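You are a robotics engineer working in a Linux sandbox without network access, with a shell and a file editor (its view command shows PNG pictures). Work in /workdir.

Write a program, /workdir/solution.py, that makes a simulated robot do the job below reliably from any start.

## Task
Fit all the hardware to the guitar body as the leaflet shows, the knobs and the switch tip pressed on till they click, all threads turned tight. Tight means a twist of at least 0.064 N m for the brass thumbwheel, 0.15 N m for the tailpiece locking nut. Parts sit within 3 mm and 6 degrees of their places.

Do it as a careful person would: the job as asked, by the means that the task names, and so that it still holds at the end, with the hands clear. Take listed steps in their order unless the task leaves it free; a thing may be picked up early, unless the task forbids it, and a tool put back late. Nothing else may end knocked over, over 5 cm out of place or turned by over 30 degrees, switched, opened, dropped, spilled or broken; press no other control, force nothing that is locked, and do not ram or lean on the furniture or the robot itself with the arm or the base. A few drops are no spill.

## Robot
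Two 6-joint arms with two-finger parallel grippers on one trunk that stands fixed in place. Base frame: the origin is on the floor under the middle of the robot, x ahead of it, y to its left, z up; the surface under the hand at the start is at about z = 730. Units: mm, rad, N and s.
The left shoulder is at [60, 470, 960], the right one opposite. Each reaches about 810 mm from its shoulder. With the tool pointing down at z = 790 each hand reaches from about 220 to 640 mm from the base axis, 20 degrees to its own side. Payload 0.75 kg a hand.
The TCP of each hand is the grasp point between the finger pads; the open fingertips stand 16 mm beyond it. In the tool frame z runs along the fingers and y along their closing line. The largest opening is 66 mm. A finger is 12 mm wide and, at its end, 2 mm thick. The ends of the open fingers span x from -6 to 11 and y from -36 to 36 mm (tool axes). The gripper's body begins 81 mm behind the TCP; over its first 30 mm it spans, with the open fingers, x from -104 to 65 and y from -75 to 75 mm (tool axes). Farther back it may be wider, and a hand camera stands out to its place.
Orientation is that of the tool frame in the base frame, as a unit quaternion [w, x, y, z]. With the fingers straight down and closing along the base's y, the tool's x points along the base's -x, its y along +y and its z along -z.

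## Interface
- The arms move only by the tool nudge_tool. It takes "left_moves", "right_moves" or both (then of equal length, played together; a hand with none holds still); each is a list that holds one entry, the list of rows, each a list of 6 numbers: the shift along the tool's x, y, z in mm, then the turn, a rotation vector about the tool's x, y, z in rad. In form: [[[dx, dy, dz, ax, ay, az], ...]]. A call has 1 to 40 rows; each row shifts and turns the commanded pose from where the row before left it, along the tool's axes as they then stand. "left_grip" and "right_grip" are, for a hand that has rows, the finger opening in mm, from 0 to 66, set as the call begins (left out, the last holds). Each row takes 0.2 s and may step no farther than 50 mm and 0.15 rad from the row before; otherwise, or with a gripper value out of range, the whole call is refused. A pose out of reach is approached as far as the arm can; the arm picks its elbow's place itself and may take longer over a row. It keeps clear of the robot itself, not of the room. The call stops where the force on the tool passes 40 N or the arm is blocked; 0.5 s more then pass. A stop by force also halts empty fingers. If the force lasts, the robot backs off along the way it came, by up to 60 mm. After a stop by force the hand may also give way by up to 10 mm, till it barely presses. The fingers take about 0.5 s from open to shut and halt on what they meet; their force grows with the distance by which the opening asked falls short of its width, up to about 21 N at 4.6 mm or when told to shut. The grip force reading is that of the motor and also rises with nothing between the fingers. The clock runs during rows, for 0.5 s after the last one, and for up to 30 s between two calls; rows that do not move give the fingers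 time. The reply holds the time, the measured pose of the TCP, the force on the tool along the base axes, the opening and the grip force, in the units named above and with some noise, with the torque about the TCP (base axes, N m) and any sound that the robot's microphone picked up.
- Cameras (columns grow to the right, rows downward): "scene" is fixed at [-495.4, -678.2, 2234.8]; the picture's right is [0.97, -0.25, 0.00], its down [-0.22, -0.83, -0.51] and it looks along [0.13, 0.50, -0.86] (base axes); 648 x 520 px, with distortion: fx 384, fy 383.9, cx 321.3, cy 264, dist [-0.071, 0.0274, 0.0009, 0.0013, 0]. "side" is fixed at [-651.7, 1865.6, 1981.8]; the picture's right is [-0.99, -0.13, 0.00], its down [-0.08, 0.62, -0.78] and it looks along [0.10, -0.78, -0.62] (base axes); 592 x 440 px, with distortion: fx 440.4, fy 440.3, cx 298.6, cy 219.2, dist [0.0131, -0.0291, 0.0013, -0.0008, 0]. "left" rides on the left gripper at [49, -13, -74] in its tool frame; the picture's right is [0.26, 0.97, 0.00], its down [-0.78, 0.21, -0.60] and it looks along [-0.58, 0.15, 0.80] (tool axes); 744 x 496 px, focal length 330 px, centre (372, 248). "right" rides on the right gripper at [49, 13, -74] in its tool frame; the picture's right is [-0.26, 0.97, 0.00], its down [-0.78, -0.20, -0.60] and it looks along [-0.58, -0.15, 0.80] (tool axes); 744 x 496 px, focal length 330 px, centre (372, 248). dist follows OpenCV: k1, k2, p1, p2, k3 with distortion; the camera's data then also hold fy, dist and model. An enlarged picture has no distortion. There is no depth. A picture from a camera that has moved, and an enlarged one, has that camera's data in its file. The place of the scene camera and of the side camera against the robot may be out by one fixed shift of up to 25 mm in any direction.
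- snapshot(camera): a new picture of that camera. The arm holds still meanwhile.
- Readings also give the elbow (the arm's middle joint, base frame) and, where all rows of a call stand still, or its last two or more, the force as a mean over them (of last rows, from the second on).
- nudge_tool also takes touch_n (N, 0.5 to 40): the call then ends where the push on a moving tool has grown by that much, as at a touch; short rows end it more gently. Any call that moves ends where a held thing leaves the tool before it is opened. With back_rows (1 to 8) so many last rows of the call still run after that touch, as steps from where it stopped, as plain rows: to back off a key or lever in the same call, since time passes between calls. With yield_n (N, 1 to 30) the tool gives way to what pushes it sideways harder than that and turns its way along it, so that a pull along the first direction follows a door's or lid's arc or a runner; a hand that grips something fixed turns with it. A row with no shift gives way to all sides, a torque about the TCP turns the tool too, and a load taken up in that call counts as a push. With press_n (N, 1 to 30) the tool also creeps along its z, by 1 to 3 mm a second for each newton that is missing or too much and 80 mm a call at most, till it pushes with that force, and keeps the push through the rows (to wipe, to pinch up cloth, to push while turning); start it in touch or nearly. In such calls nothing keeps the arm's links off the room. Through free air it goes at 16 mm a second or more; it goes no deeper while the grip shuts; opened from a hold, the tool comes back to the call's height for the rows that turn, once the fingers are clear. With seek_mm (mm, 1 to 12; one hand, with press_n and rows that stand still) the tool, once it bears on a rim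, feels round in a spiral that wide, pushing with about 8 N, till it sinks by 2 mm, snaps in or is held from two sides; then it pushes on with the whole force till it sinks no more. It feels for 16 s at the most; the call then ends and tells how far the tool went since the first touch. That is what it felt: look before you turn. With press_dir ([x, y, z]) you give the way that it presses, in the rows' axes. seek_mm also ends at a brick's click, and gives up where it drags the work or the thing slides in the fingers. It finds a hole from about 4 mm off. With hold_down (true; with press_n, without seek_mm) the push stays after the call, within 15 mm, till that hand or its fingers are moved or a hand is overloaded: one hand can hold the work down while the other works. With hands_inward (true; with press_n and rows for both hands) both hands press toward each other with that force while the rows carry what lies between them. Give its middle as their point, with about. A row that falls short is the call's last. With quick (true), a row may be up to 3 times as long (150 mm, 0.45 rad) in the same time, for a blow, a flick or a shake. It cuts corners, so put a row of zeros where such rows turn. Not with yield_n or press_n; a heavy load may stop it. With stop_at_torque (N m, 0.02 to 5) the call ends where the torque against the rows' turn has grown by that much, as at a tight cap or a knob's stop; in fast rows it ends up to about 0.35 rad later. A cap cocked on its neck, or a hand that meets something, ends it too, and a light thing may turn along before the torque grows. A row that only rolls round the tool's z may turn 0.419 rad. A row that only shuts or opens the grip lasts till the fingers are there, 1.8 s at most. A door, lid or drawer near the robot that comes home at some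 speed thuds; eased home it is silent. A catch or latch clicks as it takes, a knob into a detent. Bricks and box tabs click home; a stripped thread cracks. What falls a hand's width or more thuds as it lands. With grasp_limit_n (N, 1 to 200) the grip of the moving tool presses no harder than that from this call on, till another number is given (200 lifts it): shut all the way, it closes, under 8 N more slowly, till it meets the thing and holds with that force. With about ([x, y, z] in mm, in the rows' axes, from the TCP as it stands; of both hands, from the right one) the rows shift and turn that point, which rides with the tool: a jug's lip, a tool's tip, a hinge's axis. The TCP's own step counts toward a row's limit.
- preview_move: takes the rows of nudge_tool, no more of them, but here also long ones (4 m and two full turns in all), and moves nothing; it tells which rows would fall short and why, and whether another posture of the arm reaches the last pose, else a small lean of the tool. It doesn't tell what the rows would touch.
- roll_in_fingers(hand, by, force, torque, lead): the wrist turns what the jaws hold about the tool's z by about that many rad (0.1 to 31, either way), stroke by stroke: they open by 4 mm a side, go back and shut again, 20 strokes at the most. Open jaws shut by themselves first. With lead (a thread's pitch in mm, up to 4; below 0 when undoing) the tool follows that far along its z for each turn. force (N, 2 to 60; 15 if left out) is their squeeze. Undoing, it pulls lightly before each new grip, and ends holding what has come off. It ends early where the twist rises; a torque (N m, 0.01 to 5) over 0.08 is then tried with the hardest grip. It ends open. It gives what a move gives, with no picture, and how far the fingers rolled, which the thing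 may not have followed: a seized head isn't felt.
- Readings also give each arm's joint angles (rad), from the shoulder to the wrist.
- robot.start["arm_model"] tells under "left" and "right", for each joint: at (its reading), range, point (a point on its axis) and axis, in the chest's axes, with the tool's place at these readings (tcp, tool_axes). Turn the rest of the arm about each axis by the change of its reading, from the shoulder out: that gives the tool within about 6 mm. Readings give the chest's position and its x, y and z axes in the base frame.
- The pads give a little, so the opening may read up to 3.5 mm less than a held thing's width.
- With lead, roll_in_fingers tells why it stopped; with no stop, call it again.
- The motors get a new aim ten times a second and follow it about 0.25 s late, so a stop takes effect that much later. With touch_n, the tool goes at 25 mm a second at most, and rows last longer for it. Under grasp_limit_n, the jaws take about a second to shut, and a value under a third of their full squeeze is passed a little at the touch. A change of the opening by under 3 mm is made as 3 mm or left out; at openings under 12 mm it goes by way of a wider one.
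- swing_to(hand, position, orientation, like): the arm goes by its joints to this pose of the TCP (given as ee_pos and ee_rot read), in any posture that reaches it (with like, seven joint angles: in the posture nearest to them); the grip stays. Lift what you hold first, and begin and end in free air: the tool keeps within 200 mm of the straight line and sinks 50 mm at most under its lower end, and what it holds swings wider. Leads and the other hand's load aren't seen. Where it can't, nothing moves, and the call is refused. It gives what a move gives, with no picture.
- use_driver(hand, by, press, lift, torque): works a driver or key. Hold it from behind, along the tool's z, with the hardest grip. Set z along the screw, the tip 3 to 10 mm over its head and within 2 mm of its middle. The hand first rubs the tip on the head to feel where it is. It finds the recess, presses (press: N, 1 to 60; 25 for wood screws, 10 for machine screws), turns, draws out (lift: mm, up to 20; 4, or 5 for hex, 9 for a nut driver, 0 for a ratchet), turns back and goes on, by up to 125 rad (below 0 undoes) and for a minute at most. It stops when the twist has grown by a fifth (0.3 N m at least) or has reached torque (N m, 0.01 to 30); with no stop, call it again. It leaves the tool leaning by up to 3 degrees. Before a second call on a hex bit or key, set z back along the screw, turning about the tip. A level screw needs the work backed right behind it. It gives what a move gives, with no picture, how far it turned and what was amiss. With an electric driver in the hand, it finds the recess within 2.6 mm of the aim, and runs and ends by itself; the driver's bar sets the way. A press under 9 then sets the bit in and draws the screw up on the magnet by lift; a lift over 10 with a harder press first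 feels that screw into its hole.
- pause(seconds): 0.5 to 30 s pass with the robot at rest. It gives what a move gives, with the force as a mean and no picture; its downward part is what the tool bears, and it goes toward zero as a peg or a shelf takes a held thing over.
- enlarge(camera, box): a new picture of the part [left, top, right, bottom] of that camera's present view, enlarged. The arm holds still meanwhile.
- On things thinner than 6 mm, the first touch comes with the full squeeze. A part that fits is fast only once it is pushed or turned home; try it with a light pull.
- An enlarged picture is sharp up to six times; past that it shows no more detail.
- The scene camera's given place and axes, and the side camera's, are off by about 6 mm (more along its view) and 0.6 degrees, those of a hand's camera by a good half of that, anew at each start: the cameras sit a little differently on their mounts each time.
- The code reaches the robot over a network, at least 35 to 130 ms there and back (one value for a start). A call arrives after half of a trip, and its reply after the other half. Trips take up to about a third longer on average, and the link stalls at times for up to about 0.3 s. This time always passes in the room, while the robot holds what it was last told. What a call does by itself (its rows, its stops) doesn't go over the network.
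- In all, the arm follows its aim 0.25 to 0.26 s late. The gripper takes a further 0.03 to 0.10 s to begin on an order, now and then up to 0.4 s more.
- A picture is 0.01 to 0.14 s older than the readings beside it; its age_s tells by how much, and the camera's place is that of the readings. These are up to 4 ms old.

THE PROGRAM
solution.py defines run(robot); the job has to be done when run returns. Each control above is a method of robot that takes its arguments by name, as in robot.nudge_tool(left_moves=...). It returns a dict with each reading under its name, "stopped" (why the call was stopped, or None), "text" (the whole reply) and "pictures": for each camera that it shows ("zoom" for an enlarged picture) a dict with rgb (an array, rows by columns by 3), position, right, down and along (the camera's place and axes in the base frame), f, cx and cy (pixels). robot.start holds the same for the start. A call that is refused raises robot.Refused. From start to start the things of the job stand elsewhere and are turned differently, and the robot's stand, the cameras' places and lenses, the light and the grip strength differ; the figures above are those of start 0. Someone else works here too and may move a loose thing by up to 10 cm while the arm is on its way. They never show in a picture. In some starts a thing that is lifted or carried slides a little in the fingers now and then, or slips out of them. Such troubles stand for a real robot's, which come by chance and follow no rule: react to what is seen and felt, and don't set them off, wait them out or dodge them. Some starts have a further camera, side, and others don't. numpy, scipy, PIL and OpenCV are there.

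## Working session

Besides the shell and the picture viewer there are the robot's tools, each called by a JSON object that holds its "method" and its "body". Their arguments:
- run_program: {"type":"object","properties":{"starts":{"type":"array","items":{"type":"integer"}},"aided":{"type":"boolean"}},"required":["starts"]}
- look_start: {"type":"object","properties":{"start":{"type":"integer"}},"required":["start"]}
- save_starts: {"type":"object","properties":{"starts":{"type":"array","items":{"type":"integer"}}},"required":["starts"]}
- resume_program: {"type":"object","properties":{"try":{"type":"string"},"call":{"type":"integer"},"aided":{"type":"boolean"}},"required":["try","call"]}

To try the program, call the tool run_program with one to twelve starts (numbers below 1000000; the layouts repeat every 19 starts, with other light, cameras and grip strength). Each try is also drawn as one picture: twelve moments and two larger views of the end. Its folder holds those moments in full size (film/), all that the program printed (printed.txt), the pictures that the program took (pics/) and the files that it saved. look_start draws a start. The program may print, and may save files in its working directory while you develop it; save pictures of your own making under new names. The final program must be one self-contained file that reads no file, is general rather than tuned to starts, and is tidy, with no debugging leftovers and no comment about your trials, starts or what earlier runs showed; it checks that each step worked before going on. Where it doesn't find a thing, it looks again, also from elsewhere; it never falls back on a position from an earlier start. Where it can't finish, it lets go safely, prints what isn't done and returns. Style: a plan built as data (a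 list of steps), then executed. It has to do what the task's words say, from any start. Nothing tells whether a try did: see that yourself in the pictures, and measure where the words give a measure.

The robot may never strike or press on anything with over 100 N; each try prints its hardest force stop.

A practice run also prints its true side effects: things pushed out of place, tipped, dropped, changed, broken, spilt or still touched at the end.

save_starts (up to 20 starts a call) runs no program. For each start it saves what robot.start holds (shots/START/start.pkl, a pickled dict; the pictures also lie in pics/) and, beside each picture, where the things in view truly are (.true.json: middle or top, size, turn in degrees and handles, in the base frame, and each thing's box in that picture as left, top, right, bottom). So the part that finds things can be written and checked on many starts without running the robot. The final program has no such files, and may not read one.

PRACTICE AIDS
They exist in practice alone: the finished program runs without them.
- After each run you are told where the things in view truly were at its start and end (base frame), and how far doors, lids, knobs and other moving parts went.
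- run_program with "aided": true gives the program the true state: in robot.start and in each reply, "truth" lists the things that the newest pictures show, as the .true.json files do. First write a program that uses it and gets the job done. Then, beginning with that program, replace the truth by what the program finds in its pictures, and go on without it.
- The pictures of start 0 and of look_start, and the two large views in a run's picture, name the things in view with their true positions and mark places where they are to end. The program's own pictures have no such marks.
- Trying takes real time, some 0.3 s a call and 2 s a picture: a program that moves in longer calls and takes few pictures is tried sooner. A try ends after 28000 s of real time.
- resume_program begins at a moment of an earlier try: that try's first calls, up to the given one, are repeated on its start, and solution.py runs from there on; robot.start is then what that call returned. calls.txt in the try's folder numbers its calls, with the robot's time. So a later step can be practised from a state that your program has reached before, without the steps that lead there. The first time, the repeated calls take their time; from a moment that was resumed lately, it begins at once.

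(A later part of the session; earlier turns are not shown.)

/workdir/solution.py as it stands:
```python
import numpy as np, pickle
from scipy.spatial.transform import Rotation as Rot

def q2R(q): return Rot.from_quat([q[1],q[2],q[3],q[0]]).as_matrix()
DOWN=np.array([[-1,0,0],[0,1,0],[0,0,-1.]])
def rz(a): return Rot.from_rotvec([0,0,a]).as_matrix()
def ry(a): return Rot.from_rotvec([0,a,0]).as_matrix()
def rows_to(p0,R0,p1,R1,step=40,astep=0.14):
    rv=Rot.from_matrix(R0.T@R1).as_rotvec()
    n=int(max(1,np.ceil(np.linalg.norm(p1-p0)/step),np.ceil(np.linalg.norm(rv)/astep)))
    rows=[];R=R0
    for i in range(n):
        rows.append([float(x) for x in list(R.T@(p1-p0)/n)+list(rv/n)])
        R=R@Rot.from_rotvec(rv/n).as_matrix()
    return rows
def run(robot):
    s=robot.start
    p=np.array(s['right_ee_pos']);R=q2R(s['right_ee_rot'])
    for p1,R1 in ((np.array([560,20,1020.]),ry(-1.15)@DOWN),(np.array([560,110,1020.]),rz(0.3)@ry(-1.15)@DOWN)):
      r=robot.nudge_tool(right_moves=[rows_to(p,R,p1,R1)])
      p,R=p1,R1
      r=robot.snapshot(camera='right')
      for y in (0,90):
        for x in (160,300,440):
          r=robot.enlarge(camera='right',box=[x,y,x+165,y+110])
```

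View /workdir/pics/a.png

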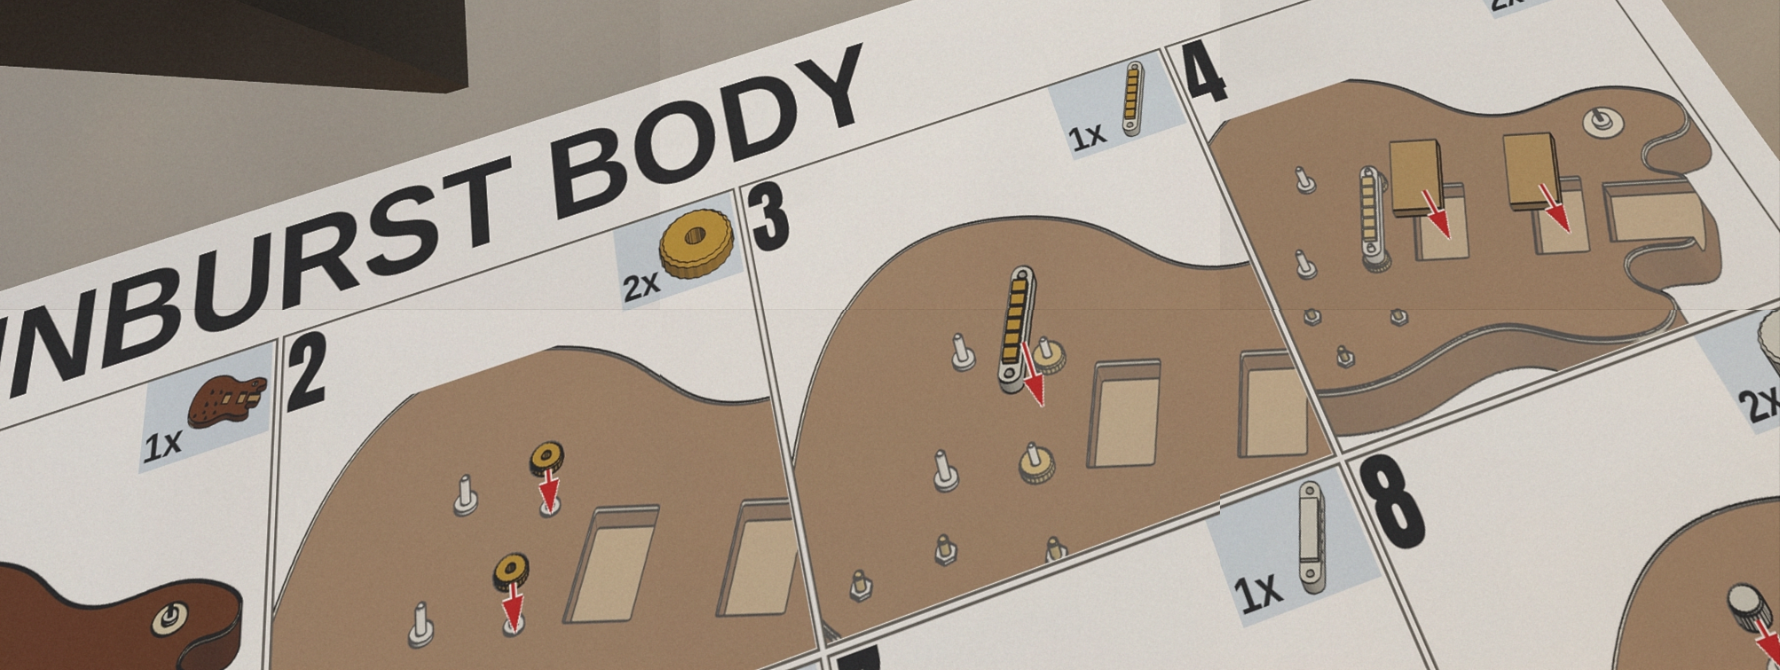

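View /workdir/pics/b.png

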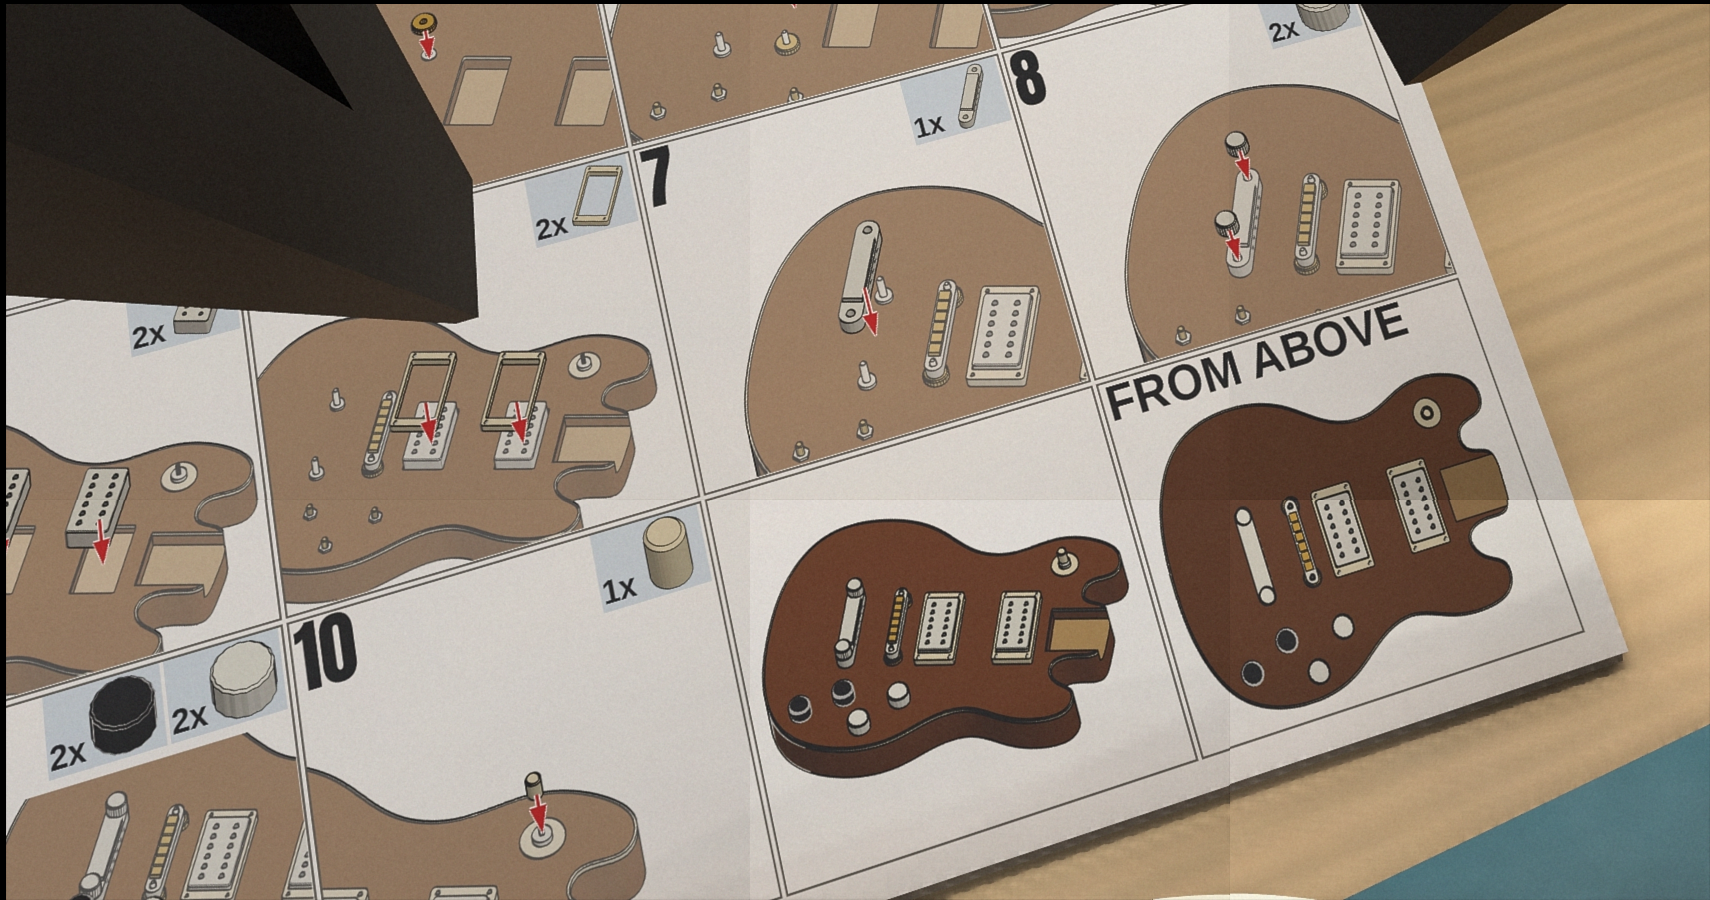

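```bash
mkdir -p /workdir/dev && cd /workdir
cat > dev/base0.py <<'EOF'
import numpy as np, pickle, time
from scipy.spatial.transform import Rotation as Rot

def q2R(q): return Rot.from_quat([q[1],q[2],q[3],q[0]]).as_matrix()
DOWN=np.array([[-1,0,0],[0,1,0],[0,0,-1.]])
def rz(a): return Rot.from_rotvec([0,0,a]).as_matrix()
def ry(a): return Rot.from_rotvec([0,a,0]).as_matrix()
def rx(a): return Rot.from_rotvec([a,0,0]).as_matrix()
def rows_to(p0,R0,p1,R1,step=40,astep=0.14):
    rv=Rot.from_matrix(R0.T@R1).as_rotvec()
    n=int(max(1,np.ceil(np.linalg.norm(p1-p0)/step),np.ceil(np.linalg.norm(rv)/astep)))
    rows=[];R=R0
    for i in range(n):
        rows.append([float(x) for x in list(R.T@(p1-p0)/n)+list(rv/n)])
        R=R@Rot.from_rotvec(rv/n).as_matrix()
    return rows
class Rec:
    def __init__(s,robot):
        s.r=robot; s.log=[('start',{},{k:v for k,v in robot.start.items() if k!='pictures'})]; s.last=robot.start
        s.cmd={h:(np.array(robot.start[h+'_ee_pos']),q2R(robot.start[h+'_ee_rot'])) for h in('left','right')}
    def call(s,name,**k):
        t=time.time()
        r=getattr(s.r,name)(**k)
        s.log.append((name,k,{a:b for a,b in r.items() if a!='pictures'},time.time()-t))
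        if 'left_ee_pos' in r: s.last=r
        return r
    def go(s,h,p,R,**k):
        p=np.array(p,float)
        r=s.call('nudge_tool',**{h+'_moves':[rows_to(*s.cmd[h],p,R)]},**k)
        s.cmd[h]=(p,R)
        return r
    def save(s): pickle.dump(s.log,open('log.pkl','wb'))
EOF
cat dev/base0.py > solution.py; cat >> solution.py <<'EOF'
def run(robot):
    c=Rec(robot)
    c.go('right',[330,-330,1000],DOWN)
    def shots(h,boxes=((0,0,372,248),(186,0,558,248),(372,0,744,248),(186,124,558,372))):
        c.call('snapshot',camera=h)
        for b in boxes: c.call('enlarge',camera=h,box=list(b))
    for p,a in (([440,130,880],0),([500,100,880],0),([400,130,880],0),([470,130,880],-1.0),([470,130,880],1.0),([520,300,850],0),([570,300,850],0),([450,100,1000],0)):
        c.go('left',p,rz(a)@DOWN); shots('left')
    c.go('left',[330,380,1000],DOWN)
    for p,a in (([470,-60,880],0),([520,-110,880],0),([470,-60,880],1.0),([470,-90,880],-1.0),([560,-290,850],0),([450,-290,850],0),([450,-120,1000],0)):
        c.go('right',p,rz(a)@DOWN); shots('right')
    p=np.array([450,-100,900.]);c.go('right',p,DOWN)
    for ax in range(3):
        for sg,n in ((1,10),(-1,20),(1,10)):
            for i in range(n):
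                p=p+sg*np.eye(3)[ax]*1.0;c.go('right',p,DOWN)
    for i in range(3): c.go('right',p,DOWN)
    c.save()
EOF
```

```text
(no output)
```

{"method": "run_program", "body": {"starts": [6]}}

```text
start 6: the program ran to its end; ended at 147 s after 216 calls; force stops 0; side effects: none; picture: runs/006_start6/film.png
truly, at the start (base frame, mm): maple pickup shim middle [358.0, -273.0, 743.0], turned 16.0 degrees; nickel pickup middle [453.0, -260.0, 749.0], turned -63.0 degrees; pickup surround middle [550.0, -258.0, 750.0], turned -90.0 degrees; maple pickup shim middle [351.0, -361.0, 743.0], turned -126.0 degrees; nickel pickup middle [451.0, -388.0, 745.0], turned 88.0 degrees; pickup surround middle [550.0, -334.0, 750.0], turned -90.0 degrees; six-saddle bridge middle [532.0, 290.0, 752.0], turned 0.0 degrees; tailpiece bar middle [578.0, 290.0, 754.0], turned 0.0 degrees; brass thumbwheel middle [482.0, 340.0, 749.0], turned 90.0 degrees; tailpiece locking nut middle [443.0, 332.0, 745.0], turned -150.0 degrees; brass thumbwheel middle [482.0, 288.0, 749.0], turned 90.0 degrees; tailpiece locking nut middle [430.0, 276.0, 745.0], turned 90.0 degrees; white volume knob middle [302.0, 340.0, 746.0], turned 71.0 degrees; white volume knob middle [269.0, 215.0, 742.0], turned -98.0 degrees; black tone knob middle [480.0, 388.0, 737.0], turned 93.0 degrees; black tone knob middle [373.0, 388.0, 737.0], turned 63.0 degrees
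truly, at the end (base frame, mm): maple pickup shim middle [358.0, -273.0, 743.0], turned 16.0 degrees; nickel pickup middle [453.0, -260.0, 749.0], turned -63.0 degrees; pickup surround middle [550.0, -258.0, 750.0], turned -90.0 degrees; maple pickup shim middle [351.0, -361.0, 743.0], turned -126.0 degrees; nickel pickup middle [451.0, -388.0, 745.0], turned 88.0 degrees; pickup surround middle [550.0, -334.0, 750.0], turned -90.0 degrees; six-saddle bridge middle [532.0, 290.0, 752.0], turned 0.0 degrees; tailpiece bar middle [578.0, 290.0, 754.0], turned 0.0 degrees; brass thumbwheel middle [482.0, 340.0, 749.0], turned 90.0 degrees; tailpiece locking nut middle [443.0, 332.0, 745.0], turned -150.0 degrees; brass thumbwheel middle [482.0, 288.0, 749.0], turned 90.0 degrees; tailpiece locking nut middle [430.0, 276.0, 745.0], turned 90.0 degrees; white volume knob middle [302.0, 340.0, 746.0], turned 71.0 degrees; white volume knob middle [269.0, 215.0, 742.0], turned -98.0 degrees; black tone knob middle [480.0, 388.0, 737.0], turned 93.0 degrees; black tone knob middle [373.0, 388.0, 737.0], turned 63.0 degrees
```

```bash
cd /workdir; ls runs; ls runs/*start6
```

```text
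002_start1
003_start0
004_start0
005_start0
006_start6
calls.txt
film
film.png
log.pkl
pics
printed.txt
solution.py
```

```bash
cd /workdir; cat > dev/mont.py <<'EOF'
import sys,cv2,numpy as np,glob
def mont(files,out,cols=3,w=620,label=True):
    ims=[]
    for f in files:
        im=cv2.imread(f) if isinstance(f,str) else f
        im=cv2.resize(im,(w,int(w*2/3)),interpolation=cv2.INTER_AREA)
        if label and isinstance(f,str): cv2.putText(im,f.split('/')[-1][:-4],(4,16),0,0.55,(0,255,0),2)
        ims.append(im)
    while len(ims)%cols: ims.append(ims[0]*0)
    cv2.imwrite(out,np.vstack([np.hstack(ims[i:i+cols]) for i in range(0,len(ims),cols)]))
if __name__=='__main__':
    run=glob.glob(f'/workdir/runs/{int(sys.argv[1]):03d}_*')[0]
    cols=int(sys.argv[2]);w=int(sys.argv[3])
    mont([glob.glob(f'{run}/pics/{int(i):03d}_*.png')[0] for i in sys.argv[4:]],'/workdir/pics/m.png',cols,w)
EOF
ls runs/006_start6/pics | grep -v -e zoom -e json | tr '\n' ' '; python3 dev/mont.py 6 3 620 3 9 15 21 27 33 39 45 52
python3 - <<'EOF'
import pickle,numpy as np
L=pickle.load(open('/workdir/runs/006_start6/log.pkl','rb'))
np.set_printoptions(precision=1,suppress=True,linewidth=200)
i0=len(L)-124
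print(L[i0][2]['right_ee_pos'])
for ax in range(3):
    P=np.array([l[2]['right_ee_pos'] for l in L[i0+1+40*ax:i0+41+40*ax]])-[450,-100,900]
    print(ax);print(P.T)
print([l[2]['right_ee_pos'] for l in L[-3:]])
print([round(l[3],2) for l in L[1:14]],[round(l[3],2) for l in L[-5:]])
EOF
```

```text
000_left.png 000_right.png 000_scene.png 000_side.png 003_left.png 010_left.png 016_left.png 022_left.png 029_left.png 036_left.png 042_left.png 048_left.png 056_right.png 063_right.png 069_right.png 076_right.png 082_right.png 088_right.png 095_right.png [453.8, -101.2, 908.5]
0
[[ 4.   3.1  2.8  3.2  3.9  4.8  5.   6.3  7.3  7.5  7.8  8.3  8.2  7.1  6.7  5.3  5.2  4.7  3.7  3.1  2.6  0.7 -0.3 -0.8 -2.7 -3.2 -4.6 -5.3 -5.8 -6.3 -6.5 -6.5 -6.8 -7.1 -6.9 -6.1 -5.5 -3.9 -3.4
  -3. ]
 [-1.2 -1.7 -1.9 -1.4 -0.9  0.1  0.4  1.2  1.9  2.1  2.2  2.8  2.7  1.7  1.5 -0.2 -0.2 -0.7 -1.4 -1.8 -2.3 -1.8 -2.2 -1.9 -1.9 -2.2 -1.4 -1.7 -1.2 -1.8 -1.8 -1.7 -1.9 -1.5 -1.4 -0.9 -0.4  0.8  1.5
   1.7]
 [ 6.5  3.8  1.8  2.2  2.6  3.2  2.7  2.9  3.4  3.5  3.5  2.8  2.7  0.  -0.6 -4.9 -4.9 -6.5 -7.4 -7.5 -8.6 -8.  -7.1 -6.9 -6.8 -7.6 -7.2 -7.9 -7.8 -7.3 -7.2 -7.1 -6.9 -5.  -4.7 -4.1 -2.7  1.3  2.1
   2.9]]
1
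[[-2.3 -2.2 -1.  -0.7 -0.2 -0.1  0.5  0.8  1.9  1.8  2.2  2.5  2.5  2.5  1.9  0.9  0.2 -1.1 -1.1 -1.7 -1.5 -1.2 -1.5 -1.1 -1.  -0.8 -1.1 -1.1 -1.3 -0.7 -1.1 -1.1 -1.1 -1.  -0.3 -0.3  0.7  1.7  1.6
   1.3]
 [ 2.3  2.4  3.7  3.9  4.2  4.3  5.2  5.6  6.5  6.8  7.1  7.4  7.9  7.5  7.   6.   5.3  4.1  4.1  3.   2.8  1.5  0.5 -0.8 -1.7 -2.9 -5.  -5.2 -6.5 -7.6 -8.4 -8.4 -8.3 -8.2 -7.4 -7.3 -6.4 -4.7 -3.5
  -2.7]
 [ 2.9  3.   3.5  3.   2.3  2.7  3.1  3.5  3.1  3.4  3.5  3.5  3.4  2.6  0.9 -1.7 -2.6 -5.8 -6.1 -7.3 -7.2 -8.3 -8.  -8.4 -7.6 -7.4 -7.4 -7.3 -7.5 -6.9 -7.2 -7.  -6.9 -6.  -3.4 -3.2 -1.1  1.5  2.2
   2.8]]
2
[[ 1.2  1.3  1.4  1.1  1.   0.6  0.6  0.4  0.1 -0.2  0.1  0.9  1.   1.9  1.9  2.2  2.4  2.7  2.6  3.   3.   3.3  3.2  2.7  2.8  3.1  3.1  3.1  2.7  2.4  2.4  2.1  1.9  1.4  1.3  0.6  0.4  0.1  0.2
   0.2]
 [-2.6 -2.2 -2.3 -2.4 -2.3 -2.3 -2.2 -2.3 -2.5 -2.8 -2.1 -1.7 -1.5 -0.8 -0.8 -0.5  0.   0.3  0.3  0.8  0.7  0.9  0.8  0.5  0.6  0.8  0.9  1.   0.7  0.2  0.2  0.1 -0.1 -0.3 -0.3 -1.  -1.1 -1.4 -1.2
  -1.1]
 [ 2.8  4.3  5.4  5.5  5.8  5.8  5.9  6.   6.2  6.4  7.4  8.2  8.2  8.2  8.2  8.   7.8  7.6  7.4  7.2  6.2  5.9  4.7  2.8  1.9  1.3  0.8  0.1 -1.6 -3.7 -3.9 -4.  -4.1 -4.  -4.1 -4.3 -4.2 -4.1 -2.3
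  -2.2]]
[[450.2, -101.1, 897.9], [450.2, -101.1, 898.0], [450.3, -101.0, 898.1]]
[1.63, 1.54, 1.0, 0.64, 0.56, 0.53, 0.53, 0.79, 1.0, 0.54, 0.57, 0.51, 0.56] [1.0, 1.03, 1.58, 0.99, 0.94]Traceback (most recent call last):
  File "/workdir/dev/mont.py", line 14, in <module>
    mont([glob.glob(f'{run}/pics/{int(i):03d}_*.png')[0] for i in sys.argv[4:]],'/workdir/pics/m.png',cols,w)
          ~~~~~~~~~~~~~~~~~~~~~~~~~~~~~~~~~~~~~~~~~~~^^^
IndexError: list index out of range
```

View /workdir/pics/m.png

```text
The path /workdir/pics/m.png does not exist. Please provide a valid path.
```

```bash
cd /workdir; python3 dev/mont.py 6 3 620 3 10 16 22 29 48 56 63 82; head -12 runs/006_start6/calls.txt
```

```text
1 2.2 s nudge_tool
2 4.1 s nudge_tool
3 4.2 s snapshot
4 4.3 s enlarge
5 4.5 s enlarge
6 4.6 s enlarge
7 4.7 s enlarge
8 5.7 s nudge_tool
9 5.8 s snapshot
10 6.0 s enlarge
11 6.1 s enlarge
12 6.2 s enlarge
```

View /workdir/pics/m.png

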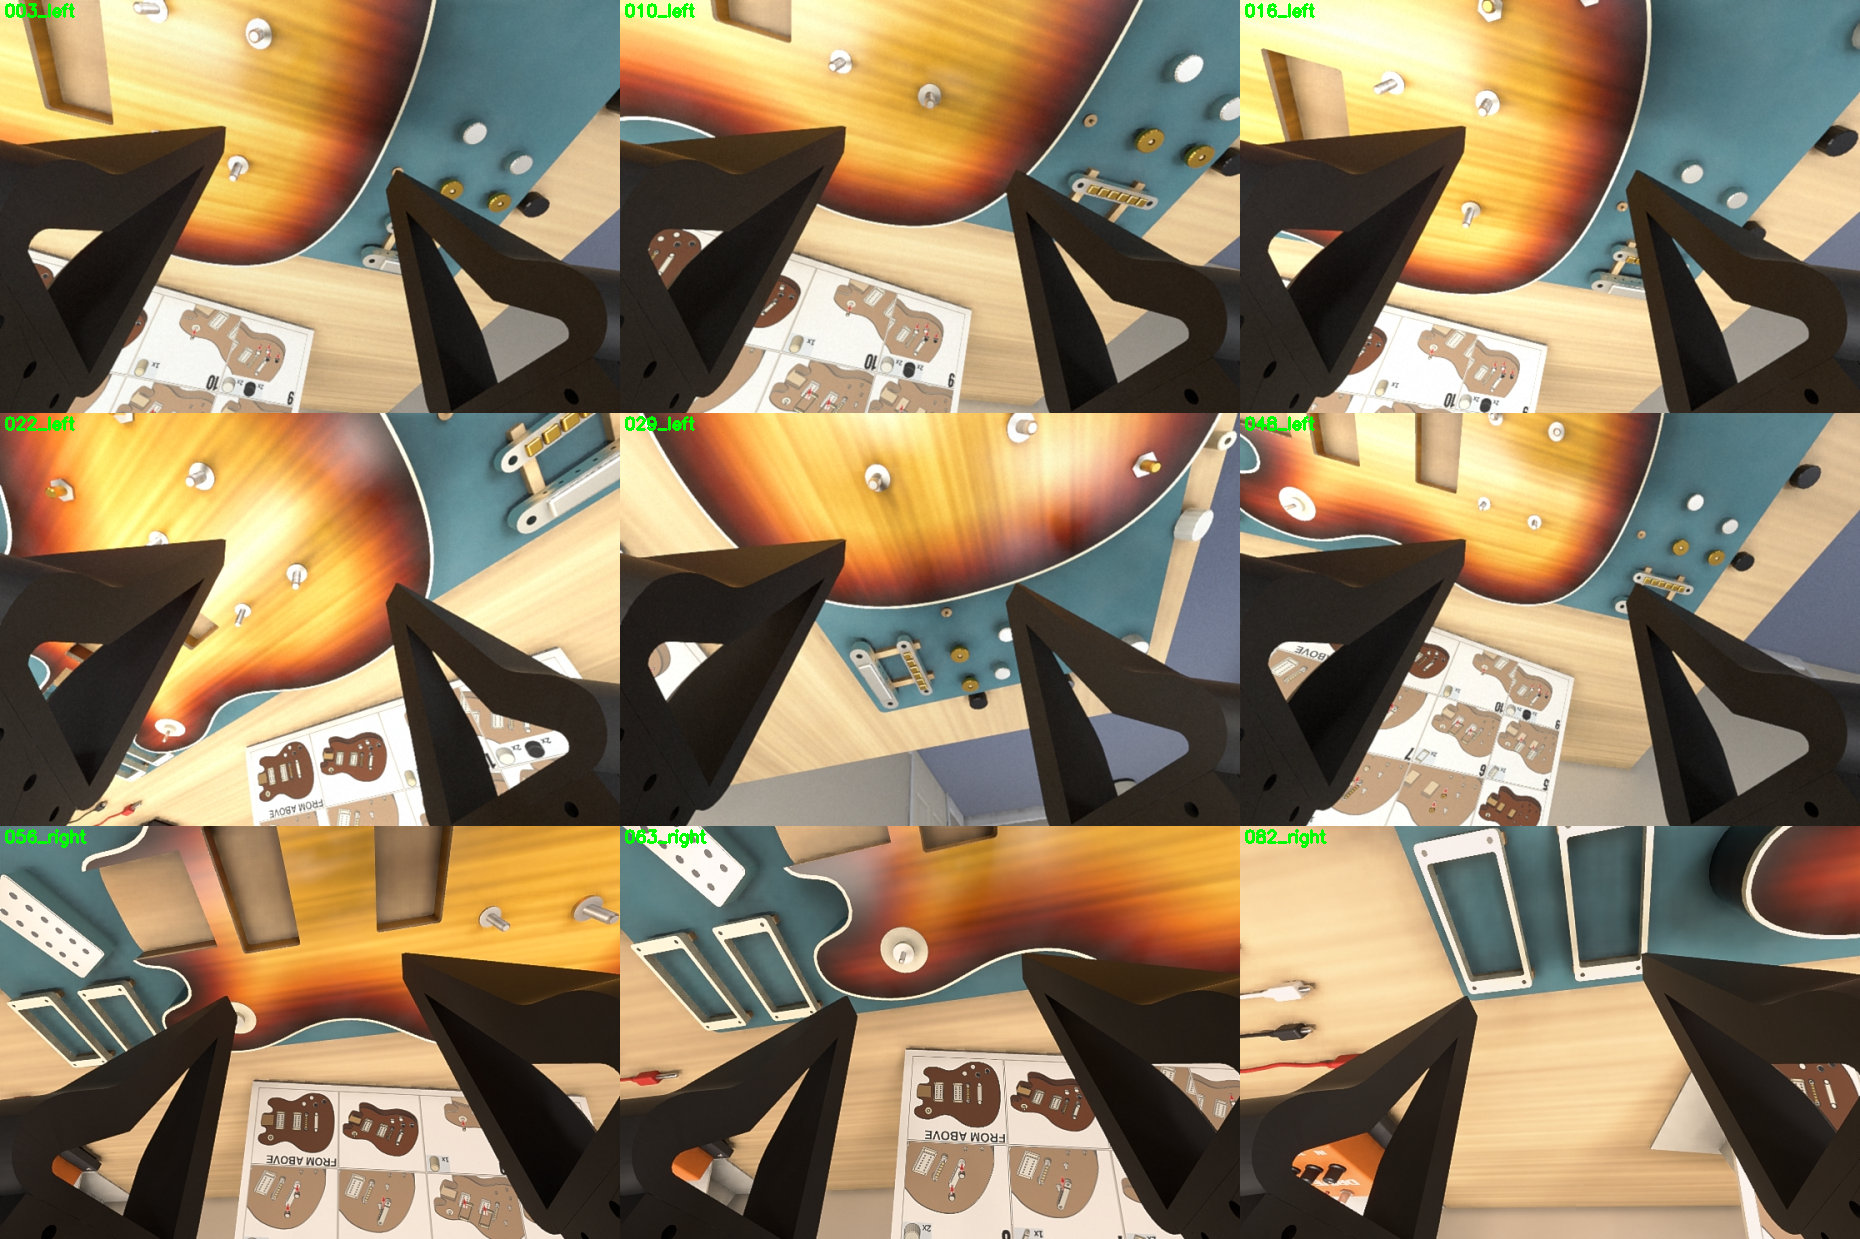

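```bash
cd /workdir; ls runs/006_start6/pics | grep png | tr '\n' ' ' | sed 's/.png//g'; python3 dev/mont.py 6 3 620 12 17 18 23 25 38 39 44 45 
```

```text
000_left 000_right 000_scene 000_side 003_left 004_zoom 005_zoom 006_zoom 007_zoom 010_left 011_zoom 012_zoom 013_zoom 014_zoom 016_left 017_zoom 018_zoom 019_zoom 020_zoom 022_left 023_zoom 025_zoom 026_zoom 027_zoom 029_left 030_zoom 031_zoom 032_zoom 033_zoom 036_left 037_zoom 038_zoom 039_zoom 040_zoom 042_left 043_zoom 044_zoom 045_zoom 046_zoom 048_left 049_zoom 050_zoom 051_zoom 053_zoom 056_right 057_zoom 059_zoom 060_zoom 061_zoom 063_right 064_zoom 065_zoom 066_zoom 067_zoom 069_right 070_zoom 071_zoom 072_zoom 073_zoom 076_right 077_zoom 078_zoom 079_zoom 080_zoom 082_right 083_zoom 084_zoom 085_zoom 086_zoom 088_right 089_zoom 090_zoom 092_zoom 093_zoom 095_right 096_zoom 097_zoom 098_zoom 099_zoom 
```

View /workdir/pics/m.png

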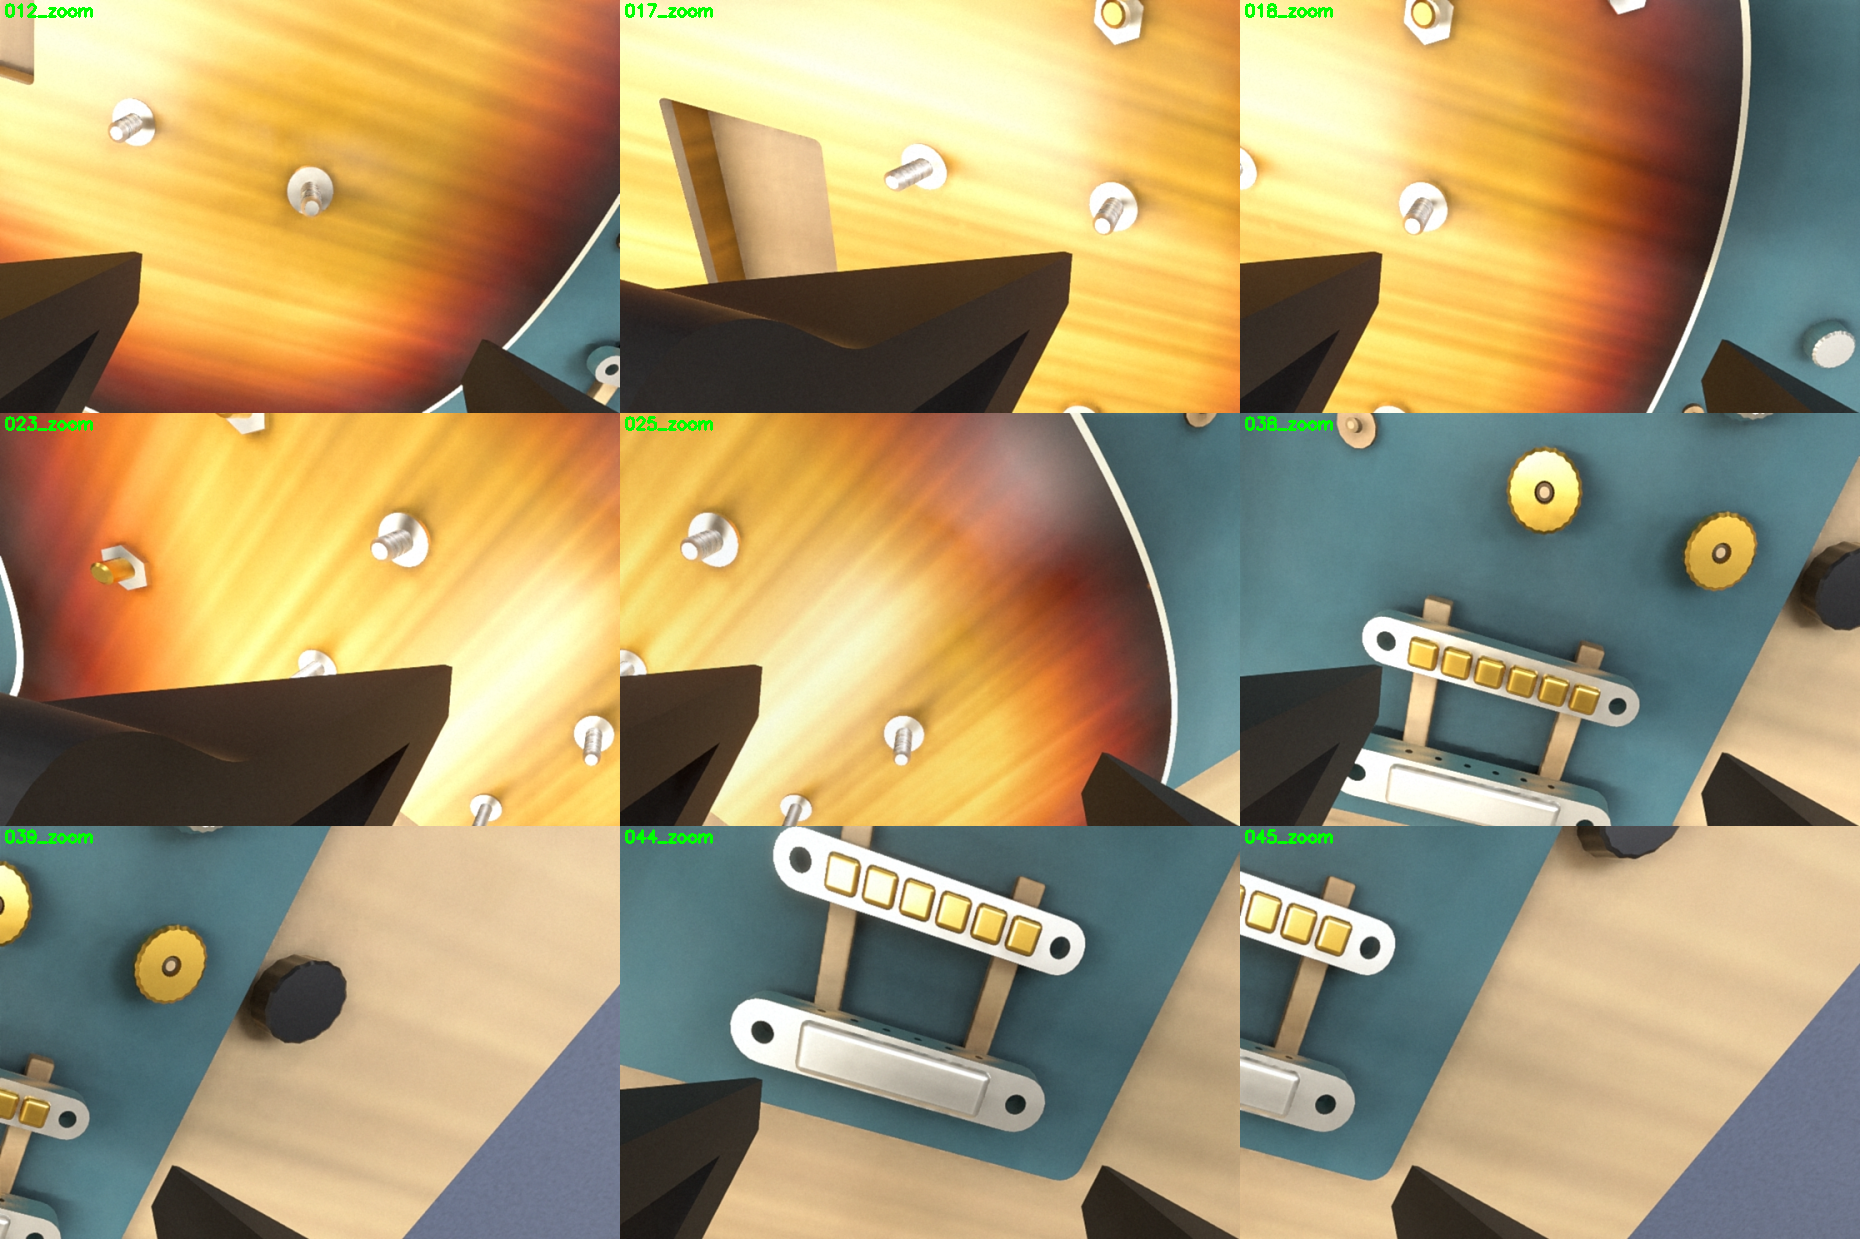

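```bash
cd /workdir; python3 -c "
import sys;sys.path.insert(0,'dev')
from mont import *
mont([f'shots/{s}/pics/000_{c}.png' for s in range(9,19) for c in ('left','right')],'pics/m.png',4,470,False)"
```

```text
(no output)
```

View /workdir/pics/m.png

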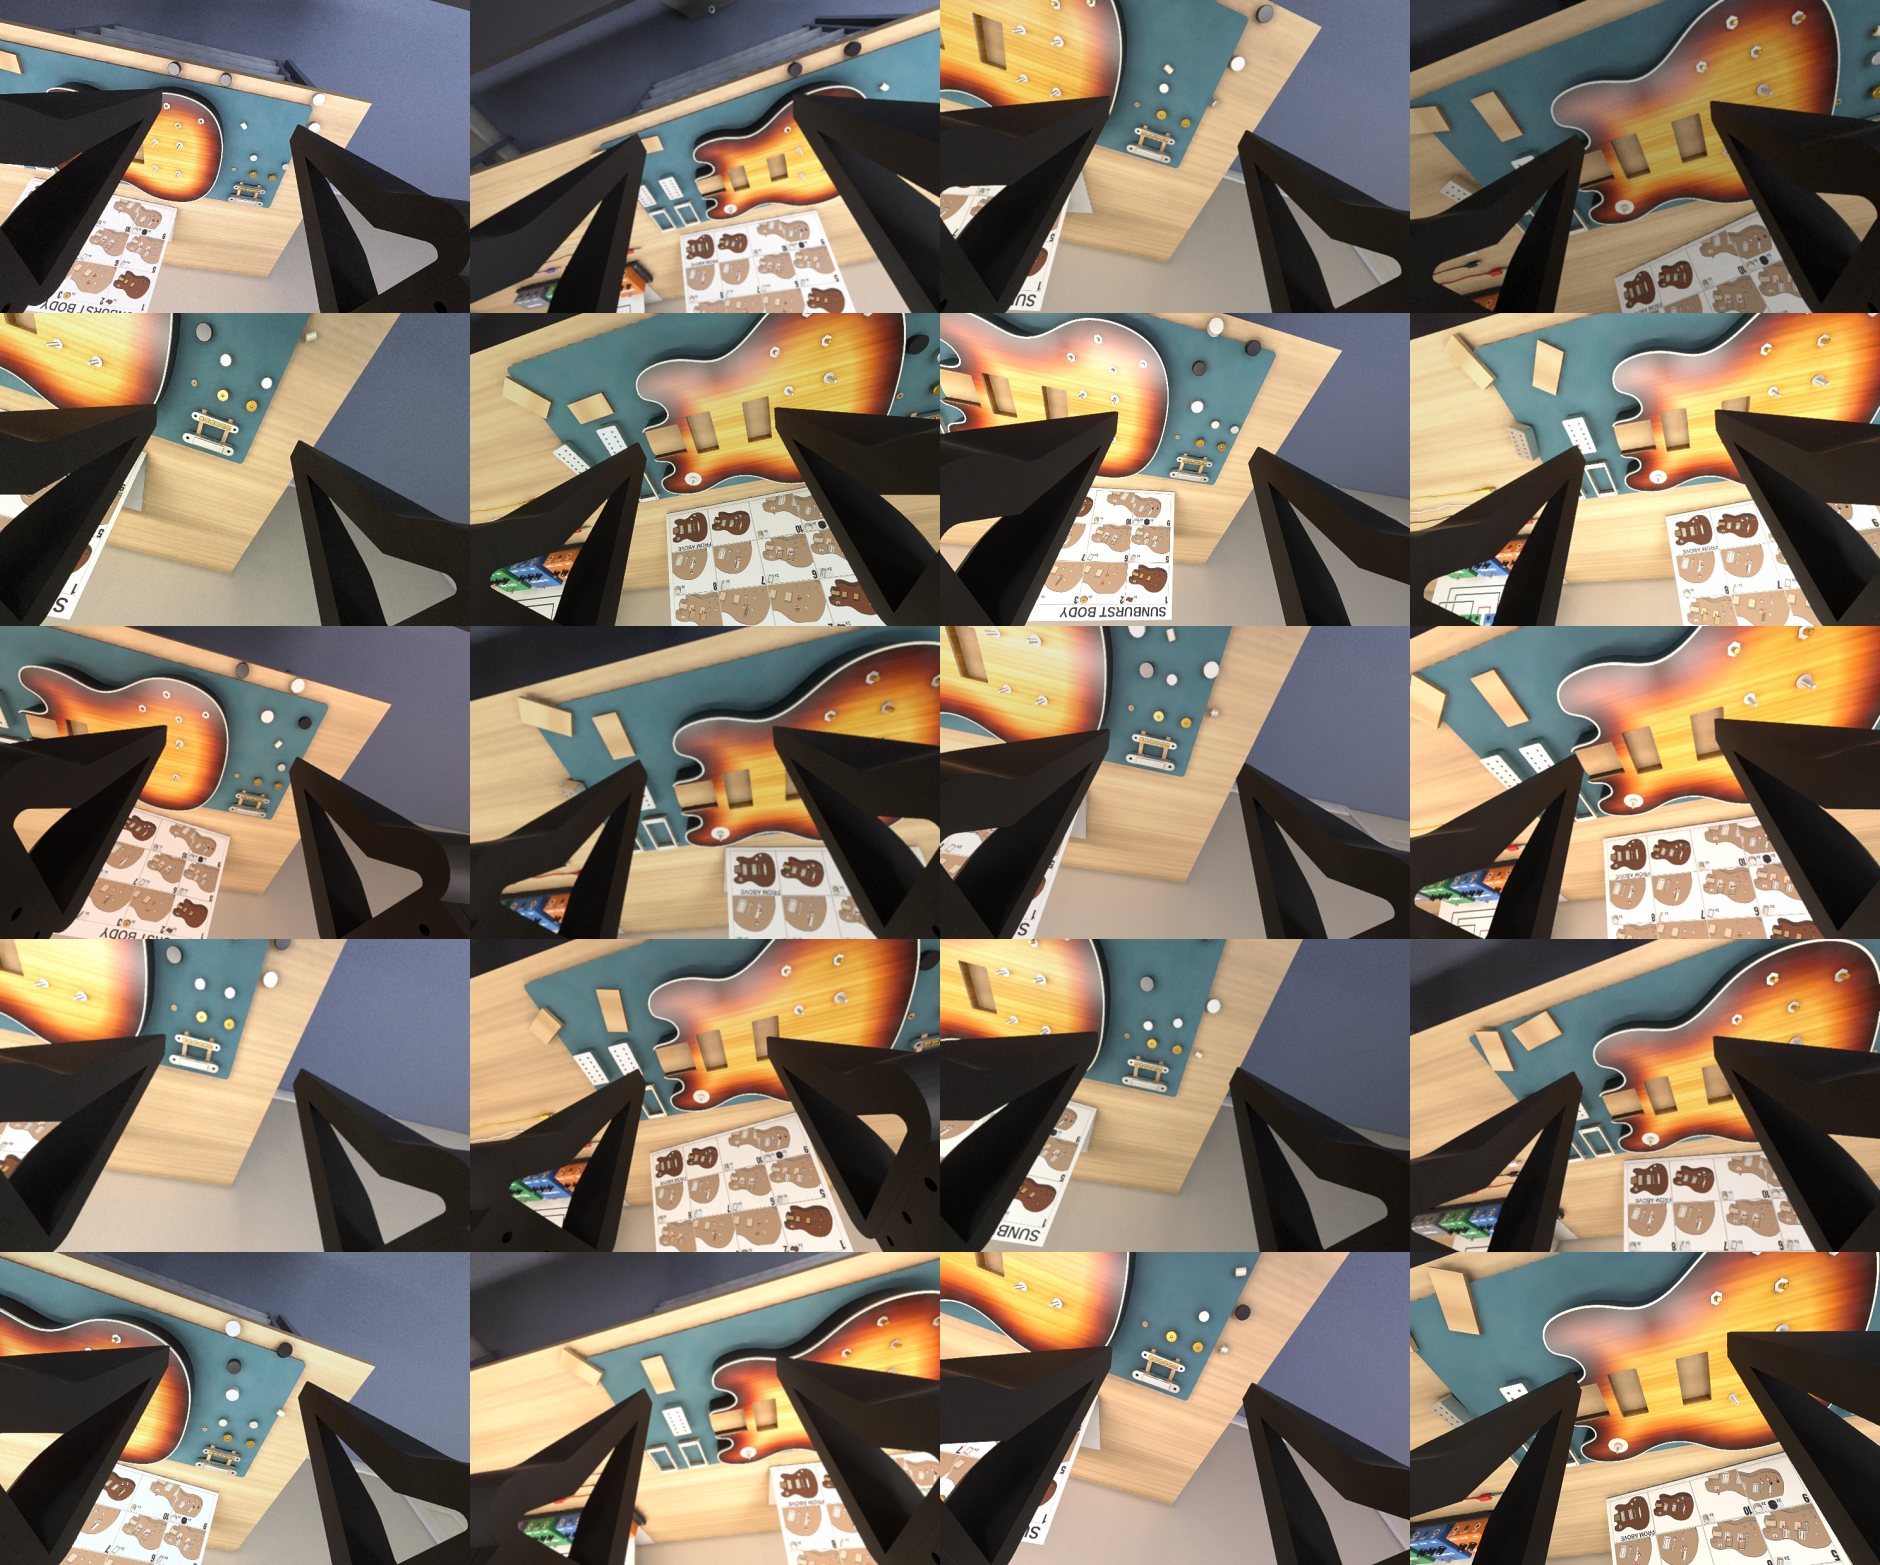

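```bash
cd /workdir; cat dev/base0.py > solution.py; cat >> solution.py <<'EOF'
def run(robot):
    c=Rec(robot)
    c.go('right',[330,-330,1000],DOWN)
    top=((0,0,372,248),(186,0,558,248),(372,0,744,248))
    def shots(h,boxes=top):
        c.call('snapshot',camera=h)
        for b in boxes: c.call('enlarge',camera=h,box=list(b))
    for h,sg,views in (('left',1,(([560,120,1000],0,-0.35),([520,60,940],-0.5,-0.3),([500,330,960],0,-0.2),([420,120,900],0,-0.1),([380,130,880],-0.8,0),([450,50,960],-1.3,-0.3),([450,200,900],1.2,0),([590,300,880],0.2,-0.2),([330,300,900],0,0))),
                       ('right',-1,(([560,-60,1000],0,-0.35),([520,0,940],0.5,-0.3),([520,-300,960],0,-0.2),([400,-80,900],0,-0.1),([450,0,960],1.3,-0.3),([450,-200,900],-1.2,0),([570,-130,890],0.3,-0.25),([620,-300,880],0,-0.3),([380,-300,900],0,0)))):
        for p,a,t in views:
            c.go(h,p,rz(a)@ry(t)@DOWN); shots(h)
        # fingers against the bare table / wall
        c.go(h,[450,sg*480,1000],DOWN)
        c.go(h,[520,sg*480,1080],ry(-0.9)@DOWN)
        for g in (66,50,30,14,0):
            c.call('nudge_tool',**{h+'_moves':[[[0]*6]*4],h+'_grip':g})
            shots(h,((186,100,558,348),))
        c.call('nudge_tool',**{h+'_moves':[[[0]*6]*4],h+'_grip':66})
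        c.go(h,[330,sg*380,1000],DOWN)
    p=np.array([430,-60,900.]);c.go('right',p,DOWN);shots('right',())
    for d in ([0,0,-12],[0,0,-12],[0,0,12],[0,0,12],[0,0,12],[0,0,-12],[12,0,0],[-12,0,0],[-12,0,0],[12,0,0],[0,12,0],[0,-12,0],[0,-12,0],[0,12,0]):
        p=p+d;c.go('right',p,DOWN);shots('right',())
    c.save()
EOF
```

```text
(no output)
```

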